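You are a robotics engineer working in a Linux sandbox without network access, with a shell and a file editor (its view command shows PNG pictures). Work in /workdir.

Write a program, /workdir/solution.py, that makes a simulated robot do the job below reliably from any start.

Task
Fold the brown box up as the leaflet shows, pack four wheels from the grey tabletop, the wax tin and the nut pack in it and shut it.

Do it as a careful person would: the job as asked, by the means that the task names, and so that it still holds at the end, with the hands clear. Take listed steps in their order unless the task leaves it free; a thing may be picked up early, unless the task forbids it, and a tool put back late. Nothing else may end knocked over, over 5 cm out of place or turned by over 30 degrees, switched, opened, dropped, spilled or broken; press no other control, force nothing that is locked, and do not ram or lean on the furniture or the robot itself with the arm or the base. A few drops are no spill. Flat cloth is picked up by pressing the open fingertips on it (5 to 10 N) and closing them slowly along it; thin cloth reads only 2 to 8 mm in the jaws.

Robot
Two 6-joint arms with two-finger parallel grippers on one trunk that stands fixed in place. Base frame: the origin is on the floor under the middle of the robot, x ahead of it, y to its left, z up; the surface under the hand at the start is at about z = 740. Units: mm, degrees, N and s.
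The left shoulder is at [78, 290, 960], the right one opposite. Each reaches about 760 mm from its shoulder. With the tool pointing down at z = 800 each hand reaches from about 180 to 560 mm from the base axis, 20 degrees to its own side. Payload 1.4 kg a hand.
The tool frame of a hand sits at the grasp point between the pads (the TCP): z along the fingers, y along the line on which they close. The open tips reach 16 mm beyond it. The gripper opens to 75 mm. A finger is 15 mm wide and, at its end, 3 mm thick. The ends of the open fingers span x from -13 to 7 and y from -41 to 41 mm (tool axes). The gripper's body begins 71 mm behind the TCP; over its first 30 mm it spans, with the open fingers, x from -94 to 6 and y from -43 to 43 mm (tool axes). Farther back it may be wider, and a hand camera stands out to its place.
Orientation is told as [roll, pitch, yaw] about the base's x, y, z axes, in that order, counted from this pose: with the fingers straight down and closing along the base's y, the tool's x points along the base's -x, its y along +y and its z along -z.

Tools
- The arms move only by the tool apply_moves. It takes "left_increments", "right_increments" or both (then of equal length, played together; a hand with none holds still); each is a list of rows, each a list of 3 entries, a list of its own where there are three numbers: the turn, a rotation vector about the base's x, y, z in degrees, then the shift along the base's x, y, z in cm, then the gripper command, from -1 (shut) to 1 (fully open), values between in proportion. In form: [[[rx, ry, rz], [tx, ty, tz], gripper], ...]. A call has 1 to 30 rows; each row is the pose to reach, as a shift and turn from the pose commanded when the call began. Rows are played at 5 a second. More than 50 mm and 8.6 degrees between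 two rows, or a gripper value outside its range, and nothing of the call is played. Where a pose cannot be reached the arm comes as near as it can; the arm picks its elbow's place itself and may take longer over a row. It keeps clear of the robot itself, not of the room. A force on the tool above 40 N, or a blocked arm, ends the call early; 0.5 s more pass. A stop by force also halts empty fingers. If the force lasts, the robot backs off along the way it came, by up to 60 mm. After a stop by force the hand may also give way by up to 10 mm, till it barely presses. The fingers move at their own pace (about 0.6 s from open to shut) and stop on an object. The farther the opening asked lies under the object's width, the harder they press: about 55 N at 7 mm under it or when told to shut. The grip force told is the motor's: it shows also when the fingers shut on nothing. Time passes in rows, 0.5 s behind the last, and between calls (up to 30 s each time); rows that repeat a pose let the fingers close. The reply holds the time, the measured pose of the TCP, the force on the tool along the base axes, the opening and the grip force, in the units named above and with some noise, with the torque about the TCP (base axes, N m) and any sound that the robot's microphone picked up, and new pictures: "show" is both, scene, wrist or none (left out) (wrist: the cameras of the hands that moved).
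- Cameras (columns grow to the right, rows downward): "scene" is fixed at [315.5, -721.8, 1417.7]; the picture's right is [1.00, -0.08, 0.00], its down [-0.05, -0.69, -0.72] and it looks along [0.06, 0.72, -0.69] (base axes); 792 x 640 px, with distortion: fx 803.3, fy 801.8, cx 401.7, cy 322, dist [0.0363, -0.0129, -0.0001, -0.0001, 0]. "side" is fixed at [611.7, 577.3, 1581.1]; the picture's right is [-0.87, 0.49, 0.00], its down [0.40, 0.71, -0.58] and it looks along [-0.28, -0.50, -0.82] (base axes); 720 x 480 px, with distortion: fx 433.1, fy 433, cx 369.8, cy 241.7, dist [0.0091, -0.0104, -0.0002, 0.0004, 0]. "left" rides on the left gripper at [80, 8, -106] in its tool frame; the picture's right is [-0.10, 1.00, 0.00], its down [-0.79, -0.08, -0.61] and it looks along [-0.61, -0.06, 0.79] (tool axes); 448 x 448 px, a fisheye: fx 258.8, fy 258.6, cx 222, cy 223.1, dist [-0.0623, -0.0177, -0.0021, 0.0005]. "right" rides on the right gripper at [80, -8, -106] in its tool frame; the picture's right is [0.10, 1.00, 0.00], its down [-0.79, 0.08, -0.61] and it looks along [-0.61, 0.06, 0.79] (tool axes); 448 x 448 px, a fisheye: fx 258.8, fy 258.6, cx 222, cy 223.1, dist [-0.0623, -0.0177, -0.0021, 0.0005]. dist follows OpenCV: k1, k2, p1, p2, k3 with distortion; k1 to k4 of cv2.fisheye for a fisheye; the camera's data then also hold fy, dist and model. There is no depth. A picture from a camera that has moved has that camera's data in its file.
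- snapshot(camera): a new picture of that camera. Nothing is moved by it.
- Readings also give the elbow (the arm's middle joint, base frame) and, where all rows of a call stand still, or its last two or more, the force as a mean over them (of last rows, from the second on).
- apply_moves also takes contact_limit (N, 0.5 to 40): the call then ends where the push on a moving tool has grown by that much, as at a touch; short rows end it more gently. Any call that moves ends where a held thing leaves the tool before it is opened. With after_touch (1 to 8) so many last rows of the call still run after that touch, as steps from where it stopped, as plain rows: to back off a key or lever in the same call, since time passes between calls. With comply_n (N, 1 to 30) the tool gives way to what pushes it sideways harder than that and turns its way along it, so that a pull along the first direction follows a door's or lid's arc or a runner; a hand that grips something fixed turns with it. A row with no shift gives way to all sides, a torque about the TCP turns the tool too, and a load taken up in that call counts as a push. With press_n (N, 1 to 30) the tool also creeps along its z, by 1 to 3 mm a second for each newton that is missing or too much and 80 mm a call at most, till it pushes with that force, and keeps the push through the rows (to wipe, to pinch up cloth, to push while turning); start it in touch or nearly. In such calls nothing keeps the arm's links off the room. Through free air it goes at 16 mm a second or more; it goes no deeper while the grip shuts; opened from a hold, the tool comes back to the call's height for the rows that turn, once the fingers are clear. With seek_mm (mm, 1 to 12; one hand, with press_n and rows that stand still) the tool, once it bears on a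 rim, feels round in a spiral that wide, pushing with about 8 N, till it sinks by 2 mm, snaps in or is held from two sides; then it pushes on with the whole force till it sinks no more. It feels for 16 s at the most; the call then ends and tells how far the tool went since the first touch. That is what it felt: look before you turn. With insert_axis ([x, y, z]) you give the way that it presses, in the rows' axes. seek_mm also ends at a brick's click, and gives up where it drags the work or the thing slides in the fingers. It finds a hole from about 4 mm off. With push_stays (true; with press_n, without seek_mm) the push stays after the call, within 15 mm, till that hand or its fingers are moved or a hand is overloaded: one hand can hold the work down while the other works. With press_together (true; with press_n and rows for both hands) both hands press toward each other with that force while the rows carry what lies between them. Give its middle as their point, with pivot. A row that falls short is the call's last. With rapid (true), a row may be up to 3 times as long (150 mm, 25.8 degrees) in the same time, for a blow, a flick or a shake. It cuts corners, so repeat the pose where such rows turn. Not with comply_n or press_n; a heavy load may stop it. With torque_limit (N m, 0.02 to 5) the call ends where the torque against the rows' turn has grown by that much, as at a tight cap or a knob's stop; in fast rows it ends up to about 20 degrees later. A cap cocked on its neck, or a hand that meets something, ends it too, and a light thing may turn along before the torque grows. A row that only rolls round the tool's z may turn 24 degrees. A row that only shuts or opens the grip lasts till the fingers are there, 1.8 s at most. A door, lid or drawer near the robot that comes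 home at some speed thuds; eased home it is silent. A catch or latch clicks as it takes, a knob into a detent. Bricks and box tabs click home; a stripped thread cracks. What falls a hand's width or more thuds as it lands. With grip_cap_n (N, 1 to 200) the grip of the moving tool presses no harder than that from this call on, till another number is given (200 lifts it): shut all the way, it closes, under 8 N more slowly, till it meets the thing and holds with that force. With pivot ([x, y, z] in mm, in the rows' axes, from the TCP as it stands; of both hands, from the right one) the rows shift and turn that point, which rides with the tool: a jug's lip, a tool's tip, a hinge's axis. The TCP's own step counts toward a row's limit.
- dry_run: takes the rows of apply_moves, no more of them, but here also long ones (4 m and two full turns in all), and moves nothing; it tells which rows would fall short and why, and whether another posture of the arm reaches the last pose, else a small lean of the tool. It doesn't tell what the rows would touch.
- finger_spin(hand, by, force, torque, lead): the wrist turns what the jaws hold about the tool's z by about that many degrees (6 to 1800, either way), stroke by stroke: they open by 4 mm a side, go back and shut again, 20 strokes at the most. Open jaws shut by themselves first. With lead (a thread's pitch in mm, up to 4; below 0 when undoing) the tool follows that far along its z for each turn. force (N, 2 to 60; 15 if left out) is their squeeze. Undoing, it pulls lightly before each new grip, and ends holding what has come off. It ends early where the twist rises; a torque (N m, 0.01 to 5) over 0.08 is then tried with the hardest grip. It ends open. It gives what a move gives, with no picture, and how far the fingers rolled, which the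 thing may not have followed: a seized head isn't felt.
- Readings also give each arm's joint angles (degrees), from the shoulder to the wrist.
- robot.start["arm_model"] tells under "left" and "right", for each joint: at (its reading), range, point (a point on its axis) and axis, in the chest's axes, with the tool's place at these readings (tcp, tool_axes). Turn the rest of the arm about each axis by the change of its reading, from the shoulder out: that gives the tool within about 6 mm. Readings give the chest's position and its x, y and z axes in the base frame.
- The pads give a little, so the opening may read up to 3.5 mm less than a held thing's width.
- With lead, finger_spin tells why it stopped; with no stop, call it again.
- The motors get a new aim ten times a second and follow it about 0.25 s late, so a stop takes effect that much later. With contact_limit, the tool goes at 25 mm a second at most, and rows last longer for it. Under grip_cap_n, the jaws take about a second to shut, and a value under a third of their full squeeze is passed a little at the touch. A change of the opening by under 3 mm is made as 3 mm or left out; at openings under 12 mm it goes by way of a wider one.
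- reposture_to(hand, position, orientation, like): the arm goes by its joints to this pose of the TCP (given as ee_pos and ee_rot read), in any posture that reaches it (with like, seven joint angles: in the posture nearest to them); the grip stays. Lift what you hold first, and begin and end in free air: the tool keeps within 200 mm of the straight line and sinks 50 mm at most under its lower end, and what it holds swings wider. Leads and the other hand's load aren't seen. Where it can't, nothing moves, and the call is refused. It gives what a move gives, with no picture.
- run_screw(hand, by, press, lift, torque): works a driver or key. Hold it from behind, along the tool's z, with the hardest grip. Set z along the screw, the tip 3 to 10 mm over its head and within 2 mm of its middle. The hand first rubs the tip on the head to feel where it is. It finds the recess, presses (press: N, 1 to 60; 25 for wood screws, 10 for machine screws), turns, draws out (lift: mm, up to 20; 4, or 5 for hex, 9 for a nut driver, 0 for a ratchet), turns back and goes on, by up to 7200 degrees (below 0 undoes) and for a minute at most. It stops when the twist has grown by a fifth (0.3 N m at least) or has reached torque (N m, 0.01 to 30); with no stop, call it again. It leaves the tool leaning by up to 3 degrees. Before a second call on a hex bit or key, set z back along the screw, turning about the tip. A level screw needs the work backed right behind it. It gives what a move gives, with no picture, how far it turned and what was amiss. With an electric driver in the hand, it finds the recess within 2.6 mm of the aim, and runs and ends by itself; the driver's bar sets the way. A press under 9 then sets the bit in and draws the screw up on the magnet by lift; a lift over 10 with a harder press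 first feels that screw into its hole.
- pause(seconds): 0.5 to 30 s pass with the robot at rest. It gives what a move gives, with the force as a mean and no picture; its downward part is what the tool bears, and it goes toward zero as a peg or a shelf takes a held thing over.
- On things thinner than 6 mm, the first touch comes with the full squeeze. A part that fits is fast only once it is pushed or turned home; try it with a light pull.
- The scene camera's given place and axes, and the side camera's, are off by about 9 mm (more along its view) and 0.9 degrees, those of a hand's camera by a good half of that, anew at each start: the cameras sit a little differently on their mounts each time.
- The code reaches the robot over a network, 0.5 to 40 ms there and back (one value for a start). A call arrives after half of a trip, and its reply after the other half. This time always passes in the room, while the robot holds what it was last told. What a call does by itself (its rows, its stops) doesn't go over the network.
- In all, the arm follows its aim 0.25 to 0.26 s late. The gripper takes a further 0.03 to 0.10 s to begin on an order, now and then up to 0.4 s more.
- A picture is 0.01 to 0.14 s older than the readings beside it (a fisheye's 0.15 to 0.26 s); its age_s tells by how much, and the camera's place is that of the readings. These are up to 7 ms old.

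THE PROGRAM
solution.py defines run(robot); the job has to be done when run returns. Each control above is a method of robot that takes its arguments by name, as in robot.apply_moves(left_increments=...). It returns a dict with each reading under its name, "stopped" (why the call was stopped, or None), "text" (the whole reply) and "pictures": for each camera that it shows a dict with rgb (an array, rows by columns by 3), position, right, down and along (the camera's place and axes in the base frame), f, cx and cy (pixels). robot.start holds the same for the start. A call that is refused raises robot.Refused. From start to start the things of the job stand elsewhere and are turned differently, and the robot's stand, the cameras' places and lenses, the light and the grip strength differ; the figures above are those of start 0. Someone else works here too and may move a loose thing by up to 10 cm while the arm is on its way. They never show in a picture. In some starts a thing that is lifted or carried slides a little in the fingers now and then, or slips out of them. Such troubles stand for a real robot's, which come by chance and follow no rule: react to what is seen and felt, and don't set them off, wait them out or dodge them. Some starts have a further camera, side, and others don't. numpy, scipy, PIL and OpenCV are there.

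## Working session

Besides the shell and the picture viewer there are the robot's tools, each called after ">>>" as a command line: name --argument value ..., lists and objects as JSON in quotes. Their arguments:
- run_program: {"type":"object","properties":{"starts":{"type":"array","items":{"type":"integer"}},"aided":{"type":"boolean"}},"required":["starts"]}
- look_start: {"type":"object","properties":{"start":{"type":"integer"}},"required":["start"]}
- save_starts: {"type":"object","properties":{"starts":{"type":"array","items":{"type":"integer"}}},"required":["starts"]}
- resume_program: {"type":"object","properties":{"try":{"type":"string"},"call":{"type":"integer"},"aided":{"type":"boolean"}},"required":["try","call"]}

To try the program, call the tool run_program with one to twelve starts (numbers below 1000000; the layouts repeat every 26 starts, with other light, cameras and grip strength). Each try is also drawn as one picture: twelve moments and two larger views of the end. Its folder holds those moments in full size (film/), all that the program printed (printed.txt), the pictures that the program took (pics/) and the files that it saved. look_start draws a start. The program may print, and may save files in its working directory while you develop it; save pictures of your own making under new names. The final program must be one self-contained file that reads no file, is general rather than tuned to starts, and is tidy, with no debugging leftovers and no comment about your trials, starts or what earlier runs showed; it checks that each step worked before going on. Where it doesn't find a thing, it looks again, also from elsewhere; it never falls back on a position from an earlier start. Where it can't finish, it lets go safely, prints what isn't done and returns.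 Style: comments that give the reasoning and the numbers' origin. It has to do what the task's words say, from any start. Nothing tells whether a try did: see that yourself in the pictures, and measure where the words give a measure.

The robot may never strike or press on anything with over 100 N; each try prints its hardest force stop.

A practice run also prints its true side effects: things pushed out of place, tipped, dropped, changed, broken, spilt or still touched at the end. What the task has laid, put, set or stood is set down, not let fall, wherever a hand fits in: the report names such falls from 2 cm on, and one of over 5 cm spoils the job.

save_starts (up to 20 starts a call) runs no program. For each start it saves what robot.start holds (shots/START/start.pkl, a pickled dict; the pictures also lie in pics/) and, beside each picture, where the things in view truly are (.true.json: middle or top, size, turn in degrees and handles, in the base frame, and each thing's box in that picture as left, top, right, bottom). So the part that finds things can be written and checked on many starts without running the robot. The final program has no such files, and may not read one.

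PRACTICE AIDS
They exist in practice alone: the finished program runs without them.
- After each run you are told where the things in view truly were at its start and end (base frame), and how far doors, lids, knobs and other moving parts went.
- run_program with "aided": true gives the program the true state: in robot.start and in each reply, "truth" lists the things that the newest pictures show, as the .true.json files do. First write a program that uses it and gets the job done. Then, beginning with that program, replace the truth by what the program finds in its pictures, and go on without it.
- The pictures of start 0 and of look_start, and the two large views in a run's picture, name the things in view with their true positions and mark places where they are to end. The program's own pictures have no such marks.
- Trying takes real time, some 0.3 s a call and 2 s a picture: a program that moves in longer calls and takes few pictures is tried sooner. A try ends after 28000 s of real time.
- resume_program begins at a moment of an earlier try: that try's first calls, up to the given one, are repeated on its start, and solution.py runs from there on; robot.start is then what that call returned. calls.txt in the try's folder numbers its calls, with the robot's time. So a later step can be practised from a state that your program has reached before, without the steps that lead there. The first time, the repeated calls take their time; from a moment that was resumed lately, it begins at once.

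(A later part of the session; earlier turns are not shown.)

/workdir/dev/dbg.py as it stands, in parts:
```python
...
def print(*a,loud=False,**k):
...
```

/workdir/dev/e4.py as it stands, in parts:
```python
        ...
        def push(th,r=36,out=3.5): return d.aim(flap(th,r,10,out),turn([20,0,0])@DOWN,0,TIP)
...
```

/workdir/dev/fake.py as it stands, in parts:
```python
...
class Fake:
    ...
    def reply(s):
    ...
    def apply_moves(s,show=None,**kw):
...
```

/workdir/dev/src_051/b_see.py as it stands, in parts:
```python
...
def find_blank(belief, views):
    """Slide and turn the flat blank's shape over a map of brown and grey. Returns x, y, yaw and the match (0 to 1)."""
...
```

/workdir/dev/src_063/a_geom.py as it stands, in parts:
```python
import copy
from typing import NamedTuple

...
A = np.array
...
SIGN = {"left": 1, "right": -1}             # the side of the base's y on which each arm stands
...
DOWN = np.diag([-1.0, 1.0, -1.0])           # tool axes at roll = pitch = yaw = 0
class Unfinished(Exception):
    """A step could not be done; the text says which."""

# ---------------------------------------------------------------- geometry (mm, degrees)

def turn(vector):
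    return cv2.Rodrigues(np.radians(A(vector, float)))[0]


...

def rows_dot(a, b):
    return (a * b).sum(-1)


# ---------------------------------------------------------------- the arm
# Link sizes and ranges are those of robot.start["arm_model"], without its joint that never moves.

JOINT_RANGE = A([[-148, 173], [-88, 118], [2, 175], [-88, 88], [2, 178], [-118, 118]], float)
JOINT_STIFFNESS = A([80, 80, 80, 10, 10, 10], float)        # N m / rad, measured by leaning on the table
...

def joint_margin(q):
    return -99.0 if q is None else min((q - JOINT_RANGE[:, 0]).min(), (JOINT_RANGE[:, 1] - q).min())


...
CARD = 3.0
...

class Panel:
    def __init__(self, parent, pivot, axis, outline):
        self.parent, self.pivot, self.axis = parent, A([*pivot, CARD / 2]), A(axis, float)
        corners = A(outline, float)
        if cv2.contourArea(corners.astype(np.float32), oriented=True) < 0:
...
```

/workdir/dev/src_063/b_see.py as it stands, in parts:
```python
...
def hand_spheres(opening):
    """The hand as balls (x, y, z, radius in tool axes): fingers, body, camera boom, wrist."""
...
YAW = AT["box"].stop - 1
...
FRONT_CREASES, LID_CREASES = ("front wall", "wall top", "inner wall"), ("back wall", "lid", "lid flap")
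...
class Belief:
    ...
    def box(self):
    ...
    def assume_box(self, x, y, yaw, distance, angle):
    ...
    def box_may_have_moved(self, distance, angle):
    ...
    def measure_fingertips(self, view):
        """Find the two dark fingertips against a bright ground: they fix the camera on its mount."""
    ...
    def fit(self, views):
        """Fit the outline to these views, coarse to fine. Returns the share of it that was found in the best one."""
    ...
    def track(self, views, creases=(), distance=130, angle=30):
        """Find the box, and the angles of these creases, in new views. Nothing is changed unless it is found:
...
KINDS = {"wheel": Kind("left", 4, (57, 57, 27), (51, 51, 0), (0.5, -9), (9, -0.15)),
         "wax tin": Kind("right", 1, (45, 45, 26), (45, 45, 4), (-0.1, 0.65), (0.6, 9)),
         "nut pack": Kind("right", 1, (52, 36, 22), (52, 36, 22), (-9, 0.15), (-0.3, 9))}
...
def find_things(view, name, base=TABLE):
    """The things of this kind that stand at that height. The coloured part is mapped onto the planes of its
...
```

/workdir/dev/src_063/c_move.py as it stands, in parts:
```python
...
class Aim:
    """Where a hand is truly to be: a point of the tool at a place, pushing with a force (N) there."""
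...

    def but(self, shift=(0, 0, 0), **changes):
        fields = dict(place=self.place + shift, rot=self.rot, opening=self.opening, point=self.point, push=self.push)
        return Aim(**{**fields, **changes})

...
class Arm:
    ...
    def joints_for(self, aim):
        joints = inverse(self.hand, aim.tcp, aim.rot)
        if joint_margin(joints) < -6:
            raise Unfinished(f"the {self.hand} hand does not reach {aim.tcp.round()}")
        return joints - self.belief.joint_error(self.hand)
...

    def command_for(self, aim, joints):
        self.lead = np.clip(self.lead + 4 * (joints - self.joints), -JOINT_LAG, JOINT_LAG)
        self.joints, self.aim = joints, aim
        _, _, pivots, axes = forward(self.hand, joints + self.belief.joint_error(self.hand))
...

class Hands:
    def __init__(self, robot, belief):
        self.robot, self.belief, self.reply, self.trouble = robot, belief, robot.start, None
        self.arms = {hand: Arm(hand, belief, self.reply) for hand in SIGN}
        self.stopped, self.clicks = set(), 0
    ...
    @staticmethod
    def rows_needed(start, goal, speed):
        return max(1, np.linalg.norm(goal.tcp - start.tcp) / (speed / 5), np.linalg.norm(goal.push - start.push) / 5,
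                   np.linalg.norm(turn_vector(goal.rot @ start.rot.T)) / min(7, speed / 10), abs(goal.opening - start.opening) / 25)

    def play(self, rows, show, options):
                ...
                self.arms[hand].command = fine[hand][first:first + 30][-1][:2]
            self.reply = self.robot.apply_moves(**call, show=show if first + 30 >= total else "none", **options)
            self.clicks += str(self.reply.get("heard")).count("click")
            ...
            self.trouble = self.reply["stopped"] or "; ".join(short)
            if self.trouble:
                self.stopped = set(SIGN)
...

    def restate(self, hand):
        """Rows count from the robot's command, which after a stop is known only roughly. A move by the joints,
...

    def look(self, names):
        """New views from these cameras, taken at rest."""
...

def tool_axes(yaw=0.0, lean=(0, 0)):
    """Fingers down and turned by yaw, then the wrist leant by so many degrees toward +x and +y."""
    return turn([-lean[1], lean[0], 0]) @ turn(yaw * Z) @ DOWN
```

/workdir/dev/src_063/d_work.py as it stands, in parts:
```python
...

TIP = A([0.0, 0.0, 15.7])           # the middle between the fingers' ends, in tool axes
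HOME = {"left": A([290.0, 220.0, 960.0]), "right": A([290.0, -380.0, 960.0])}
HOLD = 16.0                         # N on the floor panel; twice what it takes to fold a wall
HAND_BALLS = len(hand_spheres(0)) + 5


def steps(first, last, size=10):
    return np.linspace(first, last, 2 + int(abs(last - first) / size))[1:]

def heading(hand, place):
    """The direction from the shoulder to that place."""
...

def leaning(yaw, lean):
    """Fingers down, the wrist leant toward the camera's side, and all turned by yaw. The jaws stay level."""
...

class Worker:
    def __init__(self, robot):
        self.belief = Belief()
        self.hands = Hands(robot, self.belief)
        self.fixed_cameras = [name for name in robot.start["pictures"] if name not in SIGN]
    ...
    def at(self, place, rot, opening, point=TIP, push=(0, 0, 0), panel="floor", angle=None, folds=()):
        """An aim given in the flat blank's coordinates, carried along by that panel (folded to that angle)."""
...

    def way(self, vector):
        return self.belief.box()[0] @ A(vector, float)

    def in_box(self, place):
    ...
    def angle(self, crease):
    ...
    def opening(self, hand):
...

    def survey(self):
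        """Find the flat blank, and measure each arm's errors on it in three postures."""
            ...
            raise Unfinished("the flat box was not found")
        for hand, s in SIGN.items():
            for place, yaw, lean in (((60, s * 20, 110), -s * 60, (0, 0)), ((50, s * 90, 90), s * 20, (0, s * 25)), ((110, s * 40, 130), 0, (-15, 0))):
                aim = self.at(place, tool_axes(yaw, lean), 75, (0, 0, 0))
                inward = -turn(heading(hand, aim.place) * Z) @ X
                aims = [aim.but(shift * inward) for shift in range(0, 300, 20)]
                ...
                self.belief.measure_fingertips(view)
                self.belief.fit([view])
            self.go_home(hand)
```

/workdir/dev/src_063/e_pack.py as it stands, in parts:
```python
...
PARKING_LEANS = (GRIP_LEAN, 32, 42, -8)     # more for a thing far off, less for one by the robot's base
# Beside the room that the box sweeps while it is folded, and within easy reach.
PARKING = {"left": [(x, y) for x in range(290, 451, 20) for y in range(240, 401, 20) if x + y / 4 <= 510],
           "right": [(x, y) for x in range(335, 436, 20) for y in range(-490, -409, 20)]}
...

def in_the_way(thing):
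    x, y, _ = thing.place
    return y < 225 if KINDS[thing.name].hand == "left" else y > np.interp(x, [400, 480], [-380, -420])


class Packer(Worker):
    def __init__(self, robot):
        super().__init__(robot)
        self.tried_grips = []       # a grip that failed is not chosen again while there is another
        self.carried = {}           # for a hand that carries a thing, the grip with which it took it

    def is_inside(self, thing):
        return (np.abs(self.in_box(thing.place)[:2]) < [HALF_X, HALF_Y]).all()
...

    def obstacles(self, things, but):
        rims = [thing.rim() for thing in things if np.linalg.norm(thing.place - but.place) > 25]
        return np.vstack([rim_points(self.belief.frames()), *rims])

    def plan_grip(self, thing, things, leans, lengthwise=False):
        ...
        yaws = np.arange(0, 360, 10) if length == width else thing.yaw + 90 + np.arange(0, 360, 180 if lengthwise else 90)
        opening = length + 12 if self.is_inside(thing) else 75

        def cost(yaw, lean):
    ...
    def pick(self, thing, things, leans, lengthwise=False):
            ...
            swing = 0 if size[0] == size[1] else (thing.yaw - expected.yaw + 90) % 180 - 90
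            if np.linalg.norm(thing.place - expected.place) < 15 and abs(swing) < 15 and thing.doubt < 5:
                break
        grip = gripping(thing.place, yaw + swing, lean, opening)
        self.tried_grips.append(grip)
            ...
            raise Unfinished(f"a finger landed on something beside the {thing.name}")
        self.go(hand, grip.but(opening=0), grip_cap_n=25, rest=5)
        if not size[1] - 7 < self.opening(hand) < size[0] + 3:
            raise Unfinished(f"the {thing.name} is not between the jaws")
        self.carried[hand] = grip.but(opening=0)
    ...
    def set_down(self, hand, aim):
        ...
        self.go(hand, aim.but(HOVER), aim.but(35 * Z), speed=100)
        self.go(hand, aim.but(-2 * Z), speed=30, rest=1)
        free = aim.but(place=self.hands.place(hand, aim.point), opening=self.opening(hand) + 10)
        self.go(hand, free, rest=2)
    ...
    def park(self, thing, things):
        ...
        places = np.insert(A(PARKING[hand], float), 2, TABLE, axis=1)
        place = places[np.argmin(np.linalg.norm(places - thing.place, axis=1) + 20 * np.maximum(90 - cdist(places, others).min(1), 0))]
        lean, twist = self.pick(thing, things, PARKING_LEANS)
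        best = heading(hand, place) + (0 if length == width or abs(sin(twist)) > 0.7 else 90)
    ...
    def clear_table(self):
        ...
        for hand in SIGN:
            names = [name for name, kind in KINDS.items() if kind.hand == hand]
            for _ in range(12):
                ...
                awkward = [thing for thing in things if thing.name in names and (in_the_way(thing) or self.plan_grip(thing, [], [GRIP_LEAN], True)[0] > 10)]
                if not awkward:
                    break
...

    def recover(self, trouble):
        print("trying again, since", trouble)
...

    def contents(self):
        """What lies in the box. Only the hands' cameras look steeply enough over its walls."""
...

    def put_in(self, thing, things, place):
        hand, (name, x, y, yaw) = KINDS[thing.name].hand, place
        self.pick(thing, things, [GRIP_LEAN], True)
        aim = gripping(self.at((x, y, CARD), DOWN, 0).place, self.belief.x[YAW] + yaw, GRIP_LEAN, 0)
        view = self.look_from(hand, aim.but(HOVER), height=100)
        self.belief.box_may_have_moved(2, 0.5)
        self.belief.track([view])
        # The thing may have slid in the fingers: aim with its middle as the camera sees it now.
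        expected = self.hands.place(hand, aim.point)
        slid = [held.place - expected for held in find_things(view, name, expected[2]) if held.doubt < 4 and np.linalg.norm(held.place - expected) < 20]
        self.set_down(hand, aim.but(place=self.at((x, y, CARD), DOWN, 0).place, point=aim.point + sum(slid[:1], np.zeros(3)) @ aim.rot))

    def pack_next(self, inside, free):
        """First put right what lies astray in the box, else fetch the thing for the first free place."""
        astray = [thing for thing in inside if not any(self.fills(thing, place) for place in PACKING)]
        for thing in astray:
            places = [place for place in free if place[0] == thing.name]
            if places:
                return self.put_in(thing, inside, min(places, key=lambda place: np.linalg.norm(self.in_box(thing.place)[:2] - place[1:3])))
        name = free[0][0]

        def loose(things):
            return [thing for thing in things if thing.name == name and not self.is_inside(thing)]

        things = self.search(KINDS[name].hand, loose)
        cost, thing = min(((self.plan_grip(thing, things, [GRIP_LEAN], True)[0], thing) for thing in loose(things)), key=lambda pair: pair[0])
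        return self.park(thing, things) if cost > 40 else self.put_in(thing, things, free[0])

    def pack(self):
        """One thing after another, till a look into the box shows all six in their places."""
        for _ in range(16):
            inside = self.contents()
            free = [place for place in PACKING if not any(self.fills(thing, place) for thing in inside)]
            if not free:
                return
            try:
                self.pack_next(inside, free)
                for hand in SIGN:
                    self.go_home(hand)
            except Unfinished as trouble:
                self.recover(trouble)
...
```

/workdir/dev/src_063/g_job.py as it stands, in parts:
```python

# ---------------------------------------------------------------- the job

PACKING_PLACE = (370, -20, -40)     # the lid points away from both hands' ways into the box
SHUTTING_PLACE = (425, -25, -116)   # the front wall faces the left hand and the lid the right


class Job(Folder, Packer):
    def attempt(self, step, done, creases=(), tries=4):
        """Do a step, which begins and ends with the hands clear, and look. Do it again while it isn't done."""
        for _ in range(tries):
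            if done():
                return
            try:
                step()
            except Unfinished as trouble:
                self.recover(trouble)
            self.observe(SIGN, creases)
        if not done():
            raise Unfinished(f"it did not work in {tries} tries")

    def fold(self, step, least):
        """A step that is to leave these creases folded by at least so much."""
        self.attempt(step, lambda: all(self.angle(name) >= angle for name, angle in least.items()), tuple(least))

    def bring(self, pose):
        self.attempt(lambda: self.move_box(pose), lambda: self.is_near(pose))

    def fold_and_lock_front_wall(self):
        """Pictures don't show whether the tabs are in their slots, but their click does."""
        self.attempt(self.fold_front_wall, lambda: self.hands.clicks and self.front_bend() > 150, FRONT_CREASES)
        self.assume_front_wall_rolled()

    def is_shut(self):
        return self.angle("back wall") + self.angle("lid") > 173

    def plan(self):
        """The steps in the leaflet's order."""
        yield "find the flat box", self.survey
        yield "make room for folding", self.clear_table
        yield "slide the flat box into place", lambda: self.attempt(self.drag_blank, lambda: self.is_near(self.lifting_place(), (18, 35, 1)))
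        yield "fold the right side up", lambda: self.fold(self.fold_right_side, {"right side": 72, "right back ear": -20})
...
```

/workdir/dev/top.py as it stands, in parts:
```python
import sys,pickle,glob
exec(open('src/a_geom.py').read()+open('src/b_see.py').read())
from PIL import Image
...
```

```bash
cd /workdir && cat > dev/ed.py <<'EOF'
exec(open('dev/sub.py').read())
sub('src/a_geom.py',[
("import copy\n",'''"""Folds the brown box as the leaflet shows, packs four wheels, the wax tin and the nut pack in it, and shuts it.

The box is modelled as stiff panels on creases. Fitting that model to the pictures gives the box's place, the angles
of its creases and the errors of the arms and cameras, and every move is planned on it. Card springs back, so each
flap is folded well beyond its final angle. After each step the hands go clear and the cameras check the result;
a step that has not worked is done again from the state that they show.

Units are mm, degrees and N; places are in the robot's base frame unless the box frame is named.
"""

import copy
'''),
("# ---------------------------------------------------------------- geometry (mm, degrees)","# ---------------------------------------------------------------- geometry"),
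("def turn(vector):\n",'def turn(vector):\n    """The rotation matrix for a rotation vector."""\n'),
("def rows_dot(a, b):\n    return (a * b).sum(-1)\n",'''def rows_dot(a, b):
    return (a * b).sum(-1)


def steps(first, last, size=10):
    """Even steps of at most that size, from beyond the first value to the last."""
    return np.linspace(first, last, 2 + int(abs(last - first) / size))[1:]
'''),
("class Panel:\n",'class Panel:\n    """A convex piece of the flat blank, hinged on its parent about an axis through the pivot."""\n\n'),
("def joint_margin(q):\n",'def joint_margin(q):\n    """How far the nearest joint is from an end of its range."""\n'),
])
sub('src/c_move.py',[
("    def but(self, shift=(0, 0, 0), **changes):\n",'    def but(self, shift=(0, 0, 0), **changes):\n        """The same aim, shifted or with some fields changed."""\n'),
("        if joint_margin(joints) < -6:\n","        if joint_margin(joints) < -6:       # the readings may be off by that much, so a little beyond the range may do\n"),
("    def command_for(self, aim, joints):\n",'''    def command_for(self, aim, joints):
        """Each joint is led by its friction in the way that it moves, and by its give under the push."""
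'''),
("class Hands:\n",'class Hands:\n    """Plays paths of aims on the robot, and keeps its newest reply."""\n\n'),
("    def rows_needed(start, goal, speed):\n",'''    def rows_needed(start, goal, speed):
        """At five rows a second; a row adds at most 5 N, 7 degrees and the 25 mm that the jaws manage in that time."""
'''),
(("            self.reply = self.robot.apply_moves(","            if self.trouble:"),
'''            self.trouble = self.send(**call, show=show if first + 30 >= total else "none", **options)
'''),
(("    def restate(self, hand):","    def look(self"),
'''    def send(self, **call):
        """Returns why the call ended early, if it did."""
        try:
            self.reply = self.robot.apply_moves(**call)
        except self.robot.Refused as refusal:
            return f"it was refused ({refusal})"
        self.clicks += str(self.reply.get("heard")).count("click")
        return self.reply["stopped"] or "; ".join(line for line in self.reply["text"].splitlines() if "out of reach" in line)

    def restate(self, hand):
        """Rows count from the robot's command, which after a stop is known only roughly. A move by the joints,
        in free air and to where the hand is meant to be anyway, sets it exactly. If refused, it waits for next time."""
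        if hand in self.stopped:
            tcp, rot = self.arms[hand].command
            angles = Rotation.from_matrix(rot @ DOWN.T).as_euler("xyz", degrees=True)
            with suppress(self.robot.Refused):
                self.reply = self.robot.reposture_to(hand=hand, position=tcp.tolist(), orientation=angles.tolist(),
                                                     like=self.reply[hand + "_joint angles"])
                self.stopped.remove(hand)

'''),
(("\n\ndef tool_axes(",None),""),
])
sub('src/a_geom.py',[("from typing import","from contextlib import suppress\nfrom typing import")])
sub('src/d_work.py',[
(("TIP = A(","def heading("),'''TIP = A([0.0, 0.0, 15.7])           # the middle between the fingers' ends, in tool axes
TIP_EDGE = TIP + 6.7 * X            # their edge on the camera's side, which comes down first when the wrist leans that way
HOME = {"left": A([290.0, 220.0, 960.0]), "right": A([290.0, -380.0, 960.0])}       # out of the cameras' and each other's way
HAND_BALLS = len(hand_spheres(0)) + 5       # the first so many of the arm's balls are its hand and wrist


'''),
("def leaning(yaw, lean):",'''def tool_axes(yaw=0.0, lean=(0, 0)):
    """Fingers down and turned by yaw, then the wrist leant by so many degrees toward +x and +y."""
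    return turn([-lean[1], lean[0], 0]) @ turn(yaw * Z) @ DOWN


def leaning(yaw, lean):'''),
("class Worker:\n",'class Worker:\n    """What folding and packing have in common: getting about, looking, and trying again."""\n\n'),
("    def way(self, vector):\n",'    def way(self, vector):\n        """From the box\'s axes to the base\'s."""\n'),
(("    def survey(self):","        for hand, s in SIGN.items():\n            for place"),
'''    def find_blank(self):
        """Look at the middle of the table with all cameras, from one pair of places after another."""
        for x, y, z in ((330, 150, 980), (400, 170, 1040), (260, 220, 1020)):
            self.both({hand: [Aim([x, s * y, z], tool_axes(-s * 20), 75)] for hand, s in SIGN.items()}, speed=150, rest=2, show="both")
            views = self.hands.look(SIGN)
            for view in views:
                self.belief.measure_fingertips(view)
                self.go_home(view.name)
            views += self.hands.look(self.fixed_cameras)
            self.belief.assume_box(400, 0, 0, 30, 6)        # the search goes out from the middle of the table
            if self.belief.track(views, distance=300, angle=60):
                return
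        raise Unfinished("the flat box was not found")

    def survey(self):
        """Find the flat blank, and measure each arm's errors on it in three postures that differ in all joints."""
        self.find_blank()
'''),
("""            for place, yaw, lean in (((60, s * 20, 110), -s * 60, (0, 0)), ((50, s * 90, 90), s * 20, (0, s * 25)), ((110, s * 40, 130), 0, (-15, 0))):
""","""            for place, yaw, lean in (((60, s * 20, 110), -s * 60, (0, 0)), ((50, s * 90, 90), s * 20, (0, s * 25)),
                                     ((110, s * 40, 130), 0, (-15, 0))):
"""),
("""                self.belief.fit([view])
            self.go_home(hand)
""",'''                self.belief.fit([view])
            self.go_home(hand)

    # ----- trying again

    def recover(self, trouble):
        print("trying again, since", trouble)
        self.let_go()

    def attempt(self, step, done, creases=(), tries=4):
        """Do a step, which begins and ends with the hands clear, and look. Do it again while it isn't done."""
        for _ in range(tries):
            if done():
                return
            try:
                step()
            except Unfinished as trouble:
                self.recover(trouble)
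            self.observe(SIGN, creases)
        if not done():
            raise Unfinished(f"it did not work in {tries} tries")
'''),
])
sub('src/e_pack.py',[
(("    def recover(self, trouble):","    def contents("),""),
("# Beside the room that the box sweeps while it is folded, and within easy reach.\n","# Places beside the room that the box sweeps while it is folded, and within easy reach.\n"),
("def in_the_way(thing):\n",'def in_the_way(thing):\n    """Whether it lies in the room that the box and the hands sweep at the places where it is folded."""\n'),
("class Packer(Worker):\n",'class Packer(Worker):\n    """Finds the loose things, moves them aside, and later into the box."""\n\n'),
("""        self.carried = {}           # for a hand that carries a thing, the grip with which it took it
""","""        self.carried = {}           # for a hand that carries a thing, the grip with which it took it
        self.laid = []              # the places in the box where a thing was set down; one that fell there is laid anew
"""),
("""    def obstacles(self, things, but):
""",'''    def obstacles(self, things, but):
        """Points on the box and on all things but that one."""
'''),
("""        opening = length + 12 if self.is_inside(thing) else 75
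""","""        opening = length + 12 if self.is_inside(thing) else 75      # there is little room in the box
"""),
("""            if np.linalg.norm(thing.place - expected.place) < 15 and abs(swing) < 15 and thing.doubt < 5:
                break
""","""            if np.linalg.norm(thing.place - expected.place) < 15 and abs(swing) < 15 and thing.doubt < 5:
                break       # it was seen well, and the grip that was planned still suits it
"""),
("""        self.go(hand, grip.but(opening=0), grip_cap_n=25, rest=5)
        if not size[1] - 7 < self.opening(hand) < size[0] + 3:
""","""        self.go(hand, grip.but(opening=0), grip_cap_n=25, rest=5)       # many times the weight, yet easy on tin and pack
        if not size[1] - 7 < self.opening(hand) < size[0] + 3:          # the pads give by up to 3.5 mm, and so may the thing
"""),
("""        self.go(hand, aim.but(-2 * Z), speed=30, rest=1)
""","""        self.go(hand, aim.but(-2 * Z), speed=30, rest=1)        # 2 mm is how well the hand's height is known
"""),
("""        place = places[np.argmin(np.linalg.norm(places - thing.place, axis=1) + 20 * np.maximum(90 - cdist(places, others).min(1), 0))]
""","""        crowding = np.maximum(90 - cdist(places, others).min(1), 0)     # at 90 mm, open jaws fit between two wheels
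        place = places[np.argmin(np.linalg.norm(places - thing.place, axis=1) + 20 * crowding)]
"""),
(("            names = [name for name, kind in KINDS.items() if kind.hand == hand]","                if not awkward:"),
'''            counts = {name: kind.count for name, kind in KINDS.items() if kind.hand == hand}
            for _ in range(12):
                things = self.search(hand, lambda seen: sum(thing.name in counts for thing in seen) == sum(counts.values()))
                awkward = [thing for thing in things if thing.name in counts
                           and (in_the_way(thing) or self.plan_grip(thing, [], [GRIP_LEAN], True)[0] > 10)]
'''),
(("    def put_in(self, thing, things, place):",None),
'''    def put_in(self, thing, things, place):
        """Carry a thing to above its place, find the box anew from there, and set it down."""
        hand, (name, x, y, yaw) = KINDS[thing.name].hand, place
        self.pick(thing, things, [GRIP_LEAN], True)
        aim = gripping(self.at((x, y, CARD), DOWN, 0).place, self.belief.x[YAW] + yaw, GRIP_LEAN, 0)
        view = self.look_from(hand, aim.but(HOVER), height=100)
        self.belief.box_may_have_moved(2, 0.5)
        self.belief.track([view])
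        # The thing may have slid in the fingers: aim with its middle as the camera sees it now.
        expected, point = self.hands.place(hand, aim.point), aim.point
        for held in find_things(view, name, expected[2]):
            if held.doubt < 4 and np.linalg.norm(held.place - expected) < 20:
                point = aim.point + (held.place - expected) @ aim.rot
        self.set_down(hand, aim.but(place=self.at((x, y, CARD), DOWN, 0).place, point=point))
        self.laid.append(place)

    def pack_next(self, inside, free):
        """First put right what lies astray in the box, else fetch the thing for the first free place."""
        for thing in inside:
            places = [place for place in free if place[0] == thing.name]
            if places and not any(self.fills(thing, place) for place in self.laid):
                self.put_in(thing, inside, min(places, key=lambda place: np.linalg.norm(self.in_box(thing.place)[:2] - place[1:3])))
                return
        name = free[0][0]

        def loose(things):
            return [thing for thing in things if thing.name == name and not self.is_inside(thing)]

        def tightness(thing):
            return self.plan_grip(thing, things, [GRIP_LEAN], True)[0]

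        things = self.search(KINDS[name].hand, loose)
        thing = min(loose(things), key=tightness)
        if tightness(thing) > 40:       # it can't be taken there with the grip that the box asks for
            self.park(thing, things)
        else:
            self.put_in(thing, things, free[0])

    def pack(self):
        """One thing after another, till a look into the box shows all six in their places."""
        for _ in range(16):
            inside = self.contents()
            self.laid = [place for place in self.laid if any(self.fills(thing, place) for thing in inside)]
            free = [place for place in PACKING if place not in self.laid]
            if not free:
                return
            try:
                self.pack_next(inside, free)
                for hand in SIGN:
                    self.go_home(hand)
            except Unfinished as trouble:
                self.recover(trouble)
        raise Unfinished("still to be packed: " + ", ".join(place[0] for place in free))
'''),
])
open('src/g_job.py','w').write('''

# ---------------------------------------------------------------- the job

class Job(Folder, Packer):
    def fold(self, step, least):
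        """A step that is to leave these creases folded by at least so much."""
        self.attempt(step, lambda: all(self.angle(name) >= angle for name, angle in least.items()), tuple(least))

    def bring(self, pose):
        self.attempt(lambda: self.move_box(pose), lambda: self.is_near(pose))

    def fold_and_lock_front_wall(self):
        """Pictures show whether the wall is rolled over; only their click tells that the tabs are in their slots."""
        self.attempt(self.fold_front_wall, lambda: self.hands.clicks and self.is_rolled(), FRONT_CREASES)
        self.assume_front_wall_rolled()

    def is_shut(self):
        """Within 7 degrees of level, the lid's flap is two thirds of the way down behind the front wall."""
        return self.angle("back wall") + self.angle("lid") > 173

    def plan(self):
        """The steps in the leaflet's order. Each least angle lies some 10 degrees under what the card keeps of a good fold."""
        yield "find the flat box", self.survey
        yield "make room for folding", self.clear_table
        # The back ear is measured along with the right side, since a second try starts from it.
        yield "fold the right side up", partial(self.fold, self.fold_right_side, {"right side": 72, "right back ear": -20})
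        yield "fold the left side up", partial(self.fold, self.fold_left_side, {"left side": 72})
        for side in ("right", "left"):
            yield f"fold the {side} front ear in", partial(self.fold, partial(self.fold_ear, side, "front"), {side + " front ear": 80})
        yield "fold and lock the front wall", self.fold_and_lock_front_wall
        for side in ("right", "left"):
            yield f"fold the {side} back ear in", partial(self.fold, partial(self.fold_ear, side, "back"), {side + " back ear": 80})
        yield "raise the back wall and the lid", partial(self.fold, self.raise_lid, {"back wall": 22})
        for side in ("right", "left"):
            yield f"fold the {side} wing", partial(self.fold, partial(self.fold_wing, side), {side + " lid wing": 75})
        yield "fold the lid's flap", partial(self.fold, self.fold_flap, {"lid flap": 55})
        yield "turn the box for packing", partial(self.bring, PACKING_PLACE)
        yield "pack the wheels, the wax tin and the nut pack", self.pack
        yield "turn the box for shutting", partial(self.bring, SHUTTING_PLACE)
        yield "shut the lid", partial(self.attempt, self.shut_lid, self.is_shut, LID_CREASES)


def run(robot):
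    job = Job(robot)
    plan = list(job.plan())
    for number, (name, step) in enumerate(plan):
        try:
            step()
        except Exception as trouble:        # whatever the cause, the hands must not stay on the work
            print(f"Could not {name}: {trouble}.")
            print("Not done: " + "; ".join(name for name, _ in plan[number:]) + ".")
            job.let_go()
            return
    print("Done: the box is folded, packed and shut.")
''')
sub('src/a_geom.py',[("from typing import","from functools import partial\nfrom typing import")])
EOF
python3 dev/ed.py; grep -n "6\.7" src/f_fold.py | cut -c1-60
```

```text
26:        self.touch(hand, spot.but(point=TIP + X * (6.7 if
95:        spot = Aim(middle, leaning(heading(hand, middle),
172:        corner, edge, out = A([6.7, -20, 15.7]), A([124.
187:        rot, corner = turn(45 * X) @ DOWN, A([6.7, -27.5
190:        self.go("right", self.at((104, -142, 7), rot, 40
214:        rot, corner = self.way(np.eye(3)).T @ self.side_
248:            point = (6.7 if end == "back" else -28, -s *
348:        beside = self.at((middle + 2, 45, WALL + CARD), 
415:            return self.at((247, s * 132, CARD / 2), np.
```

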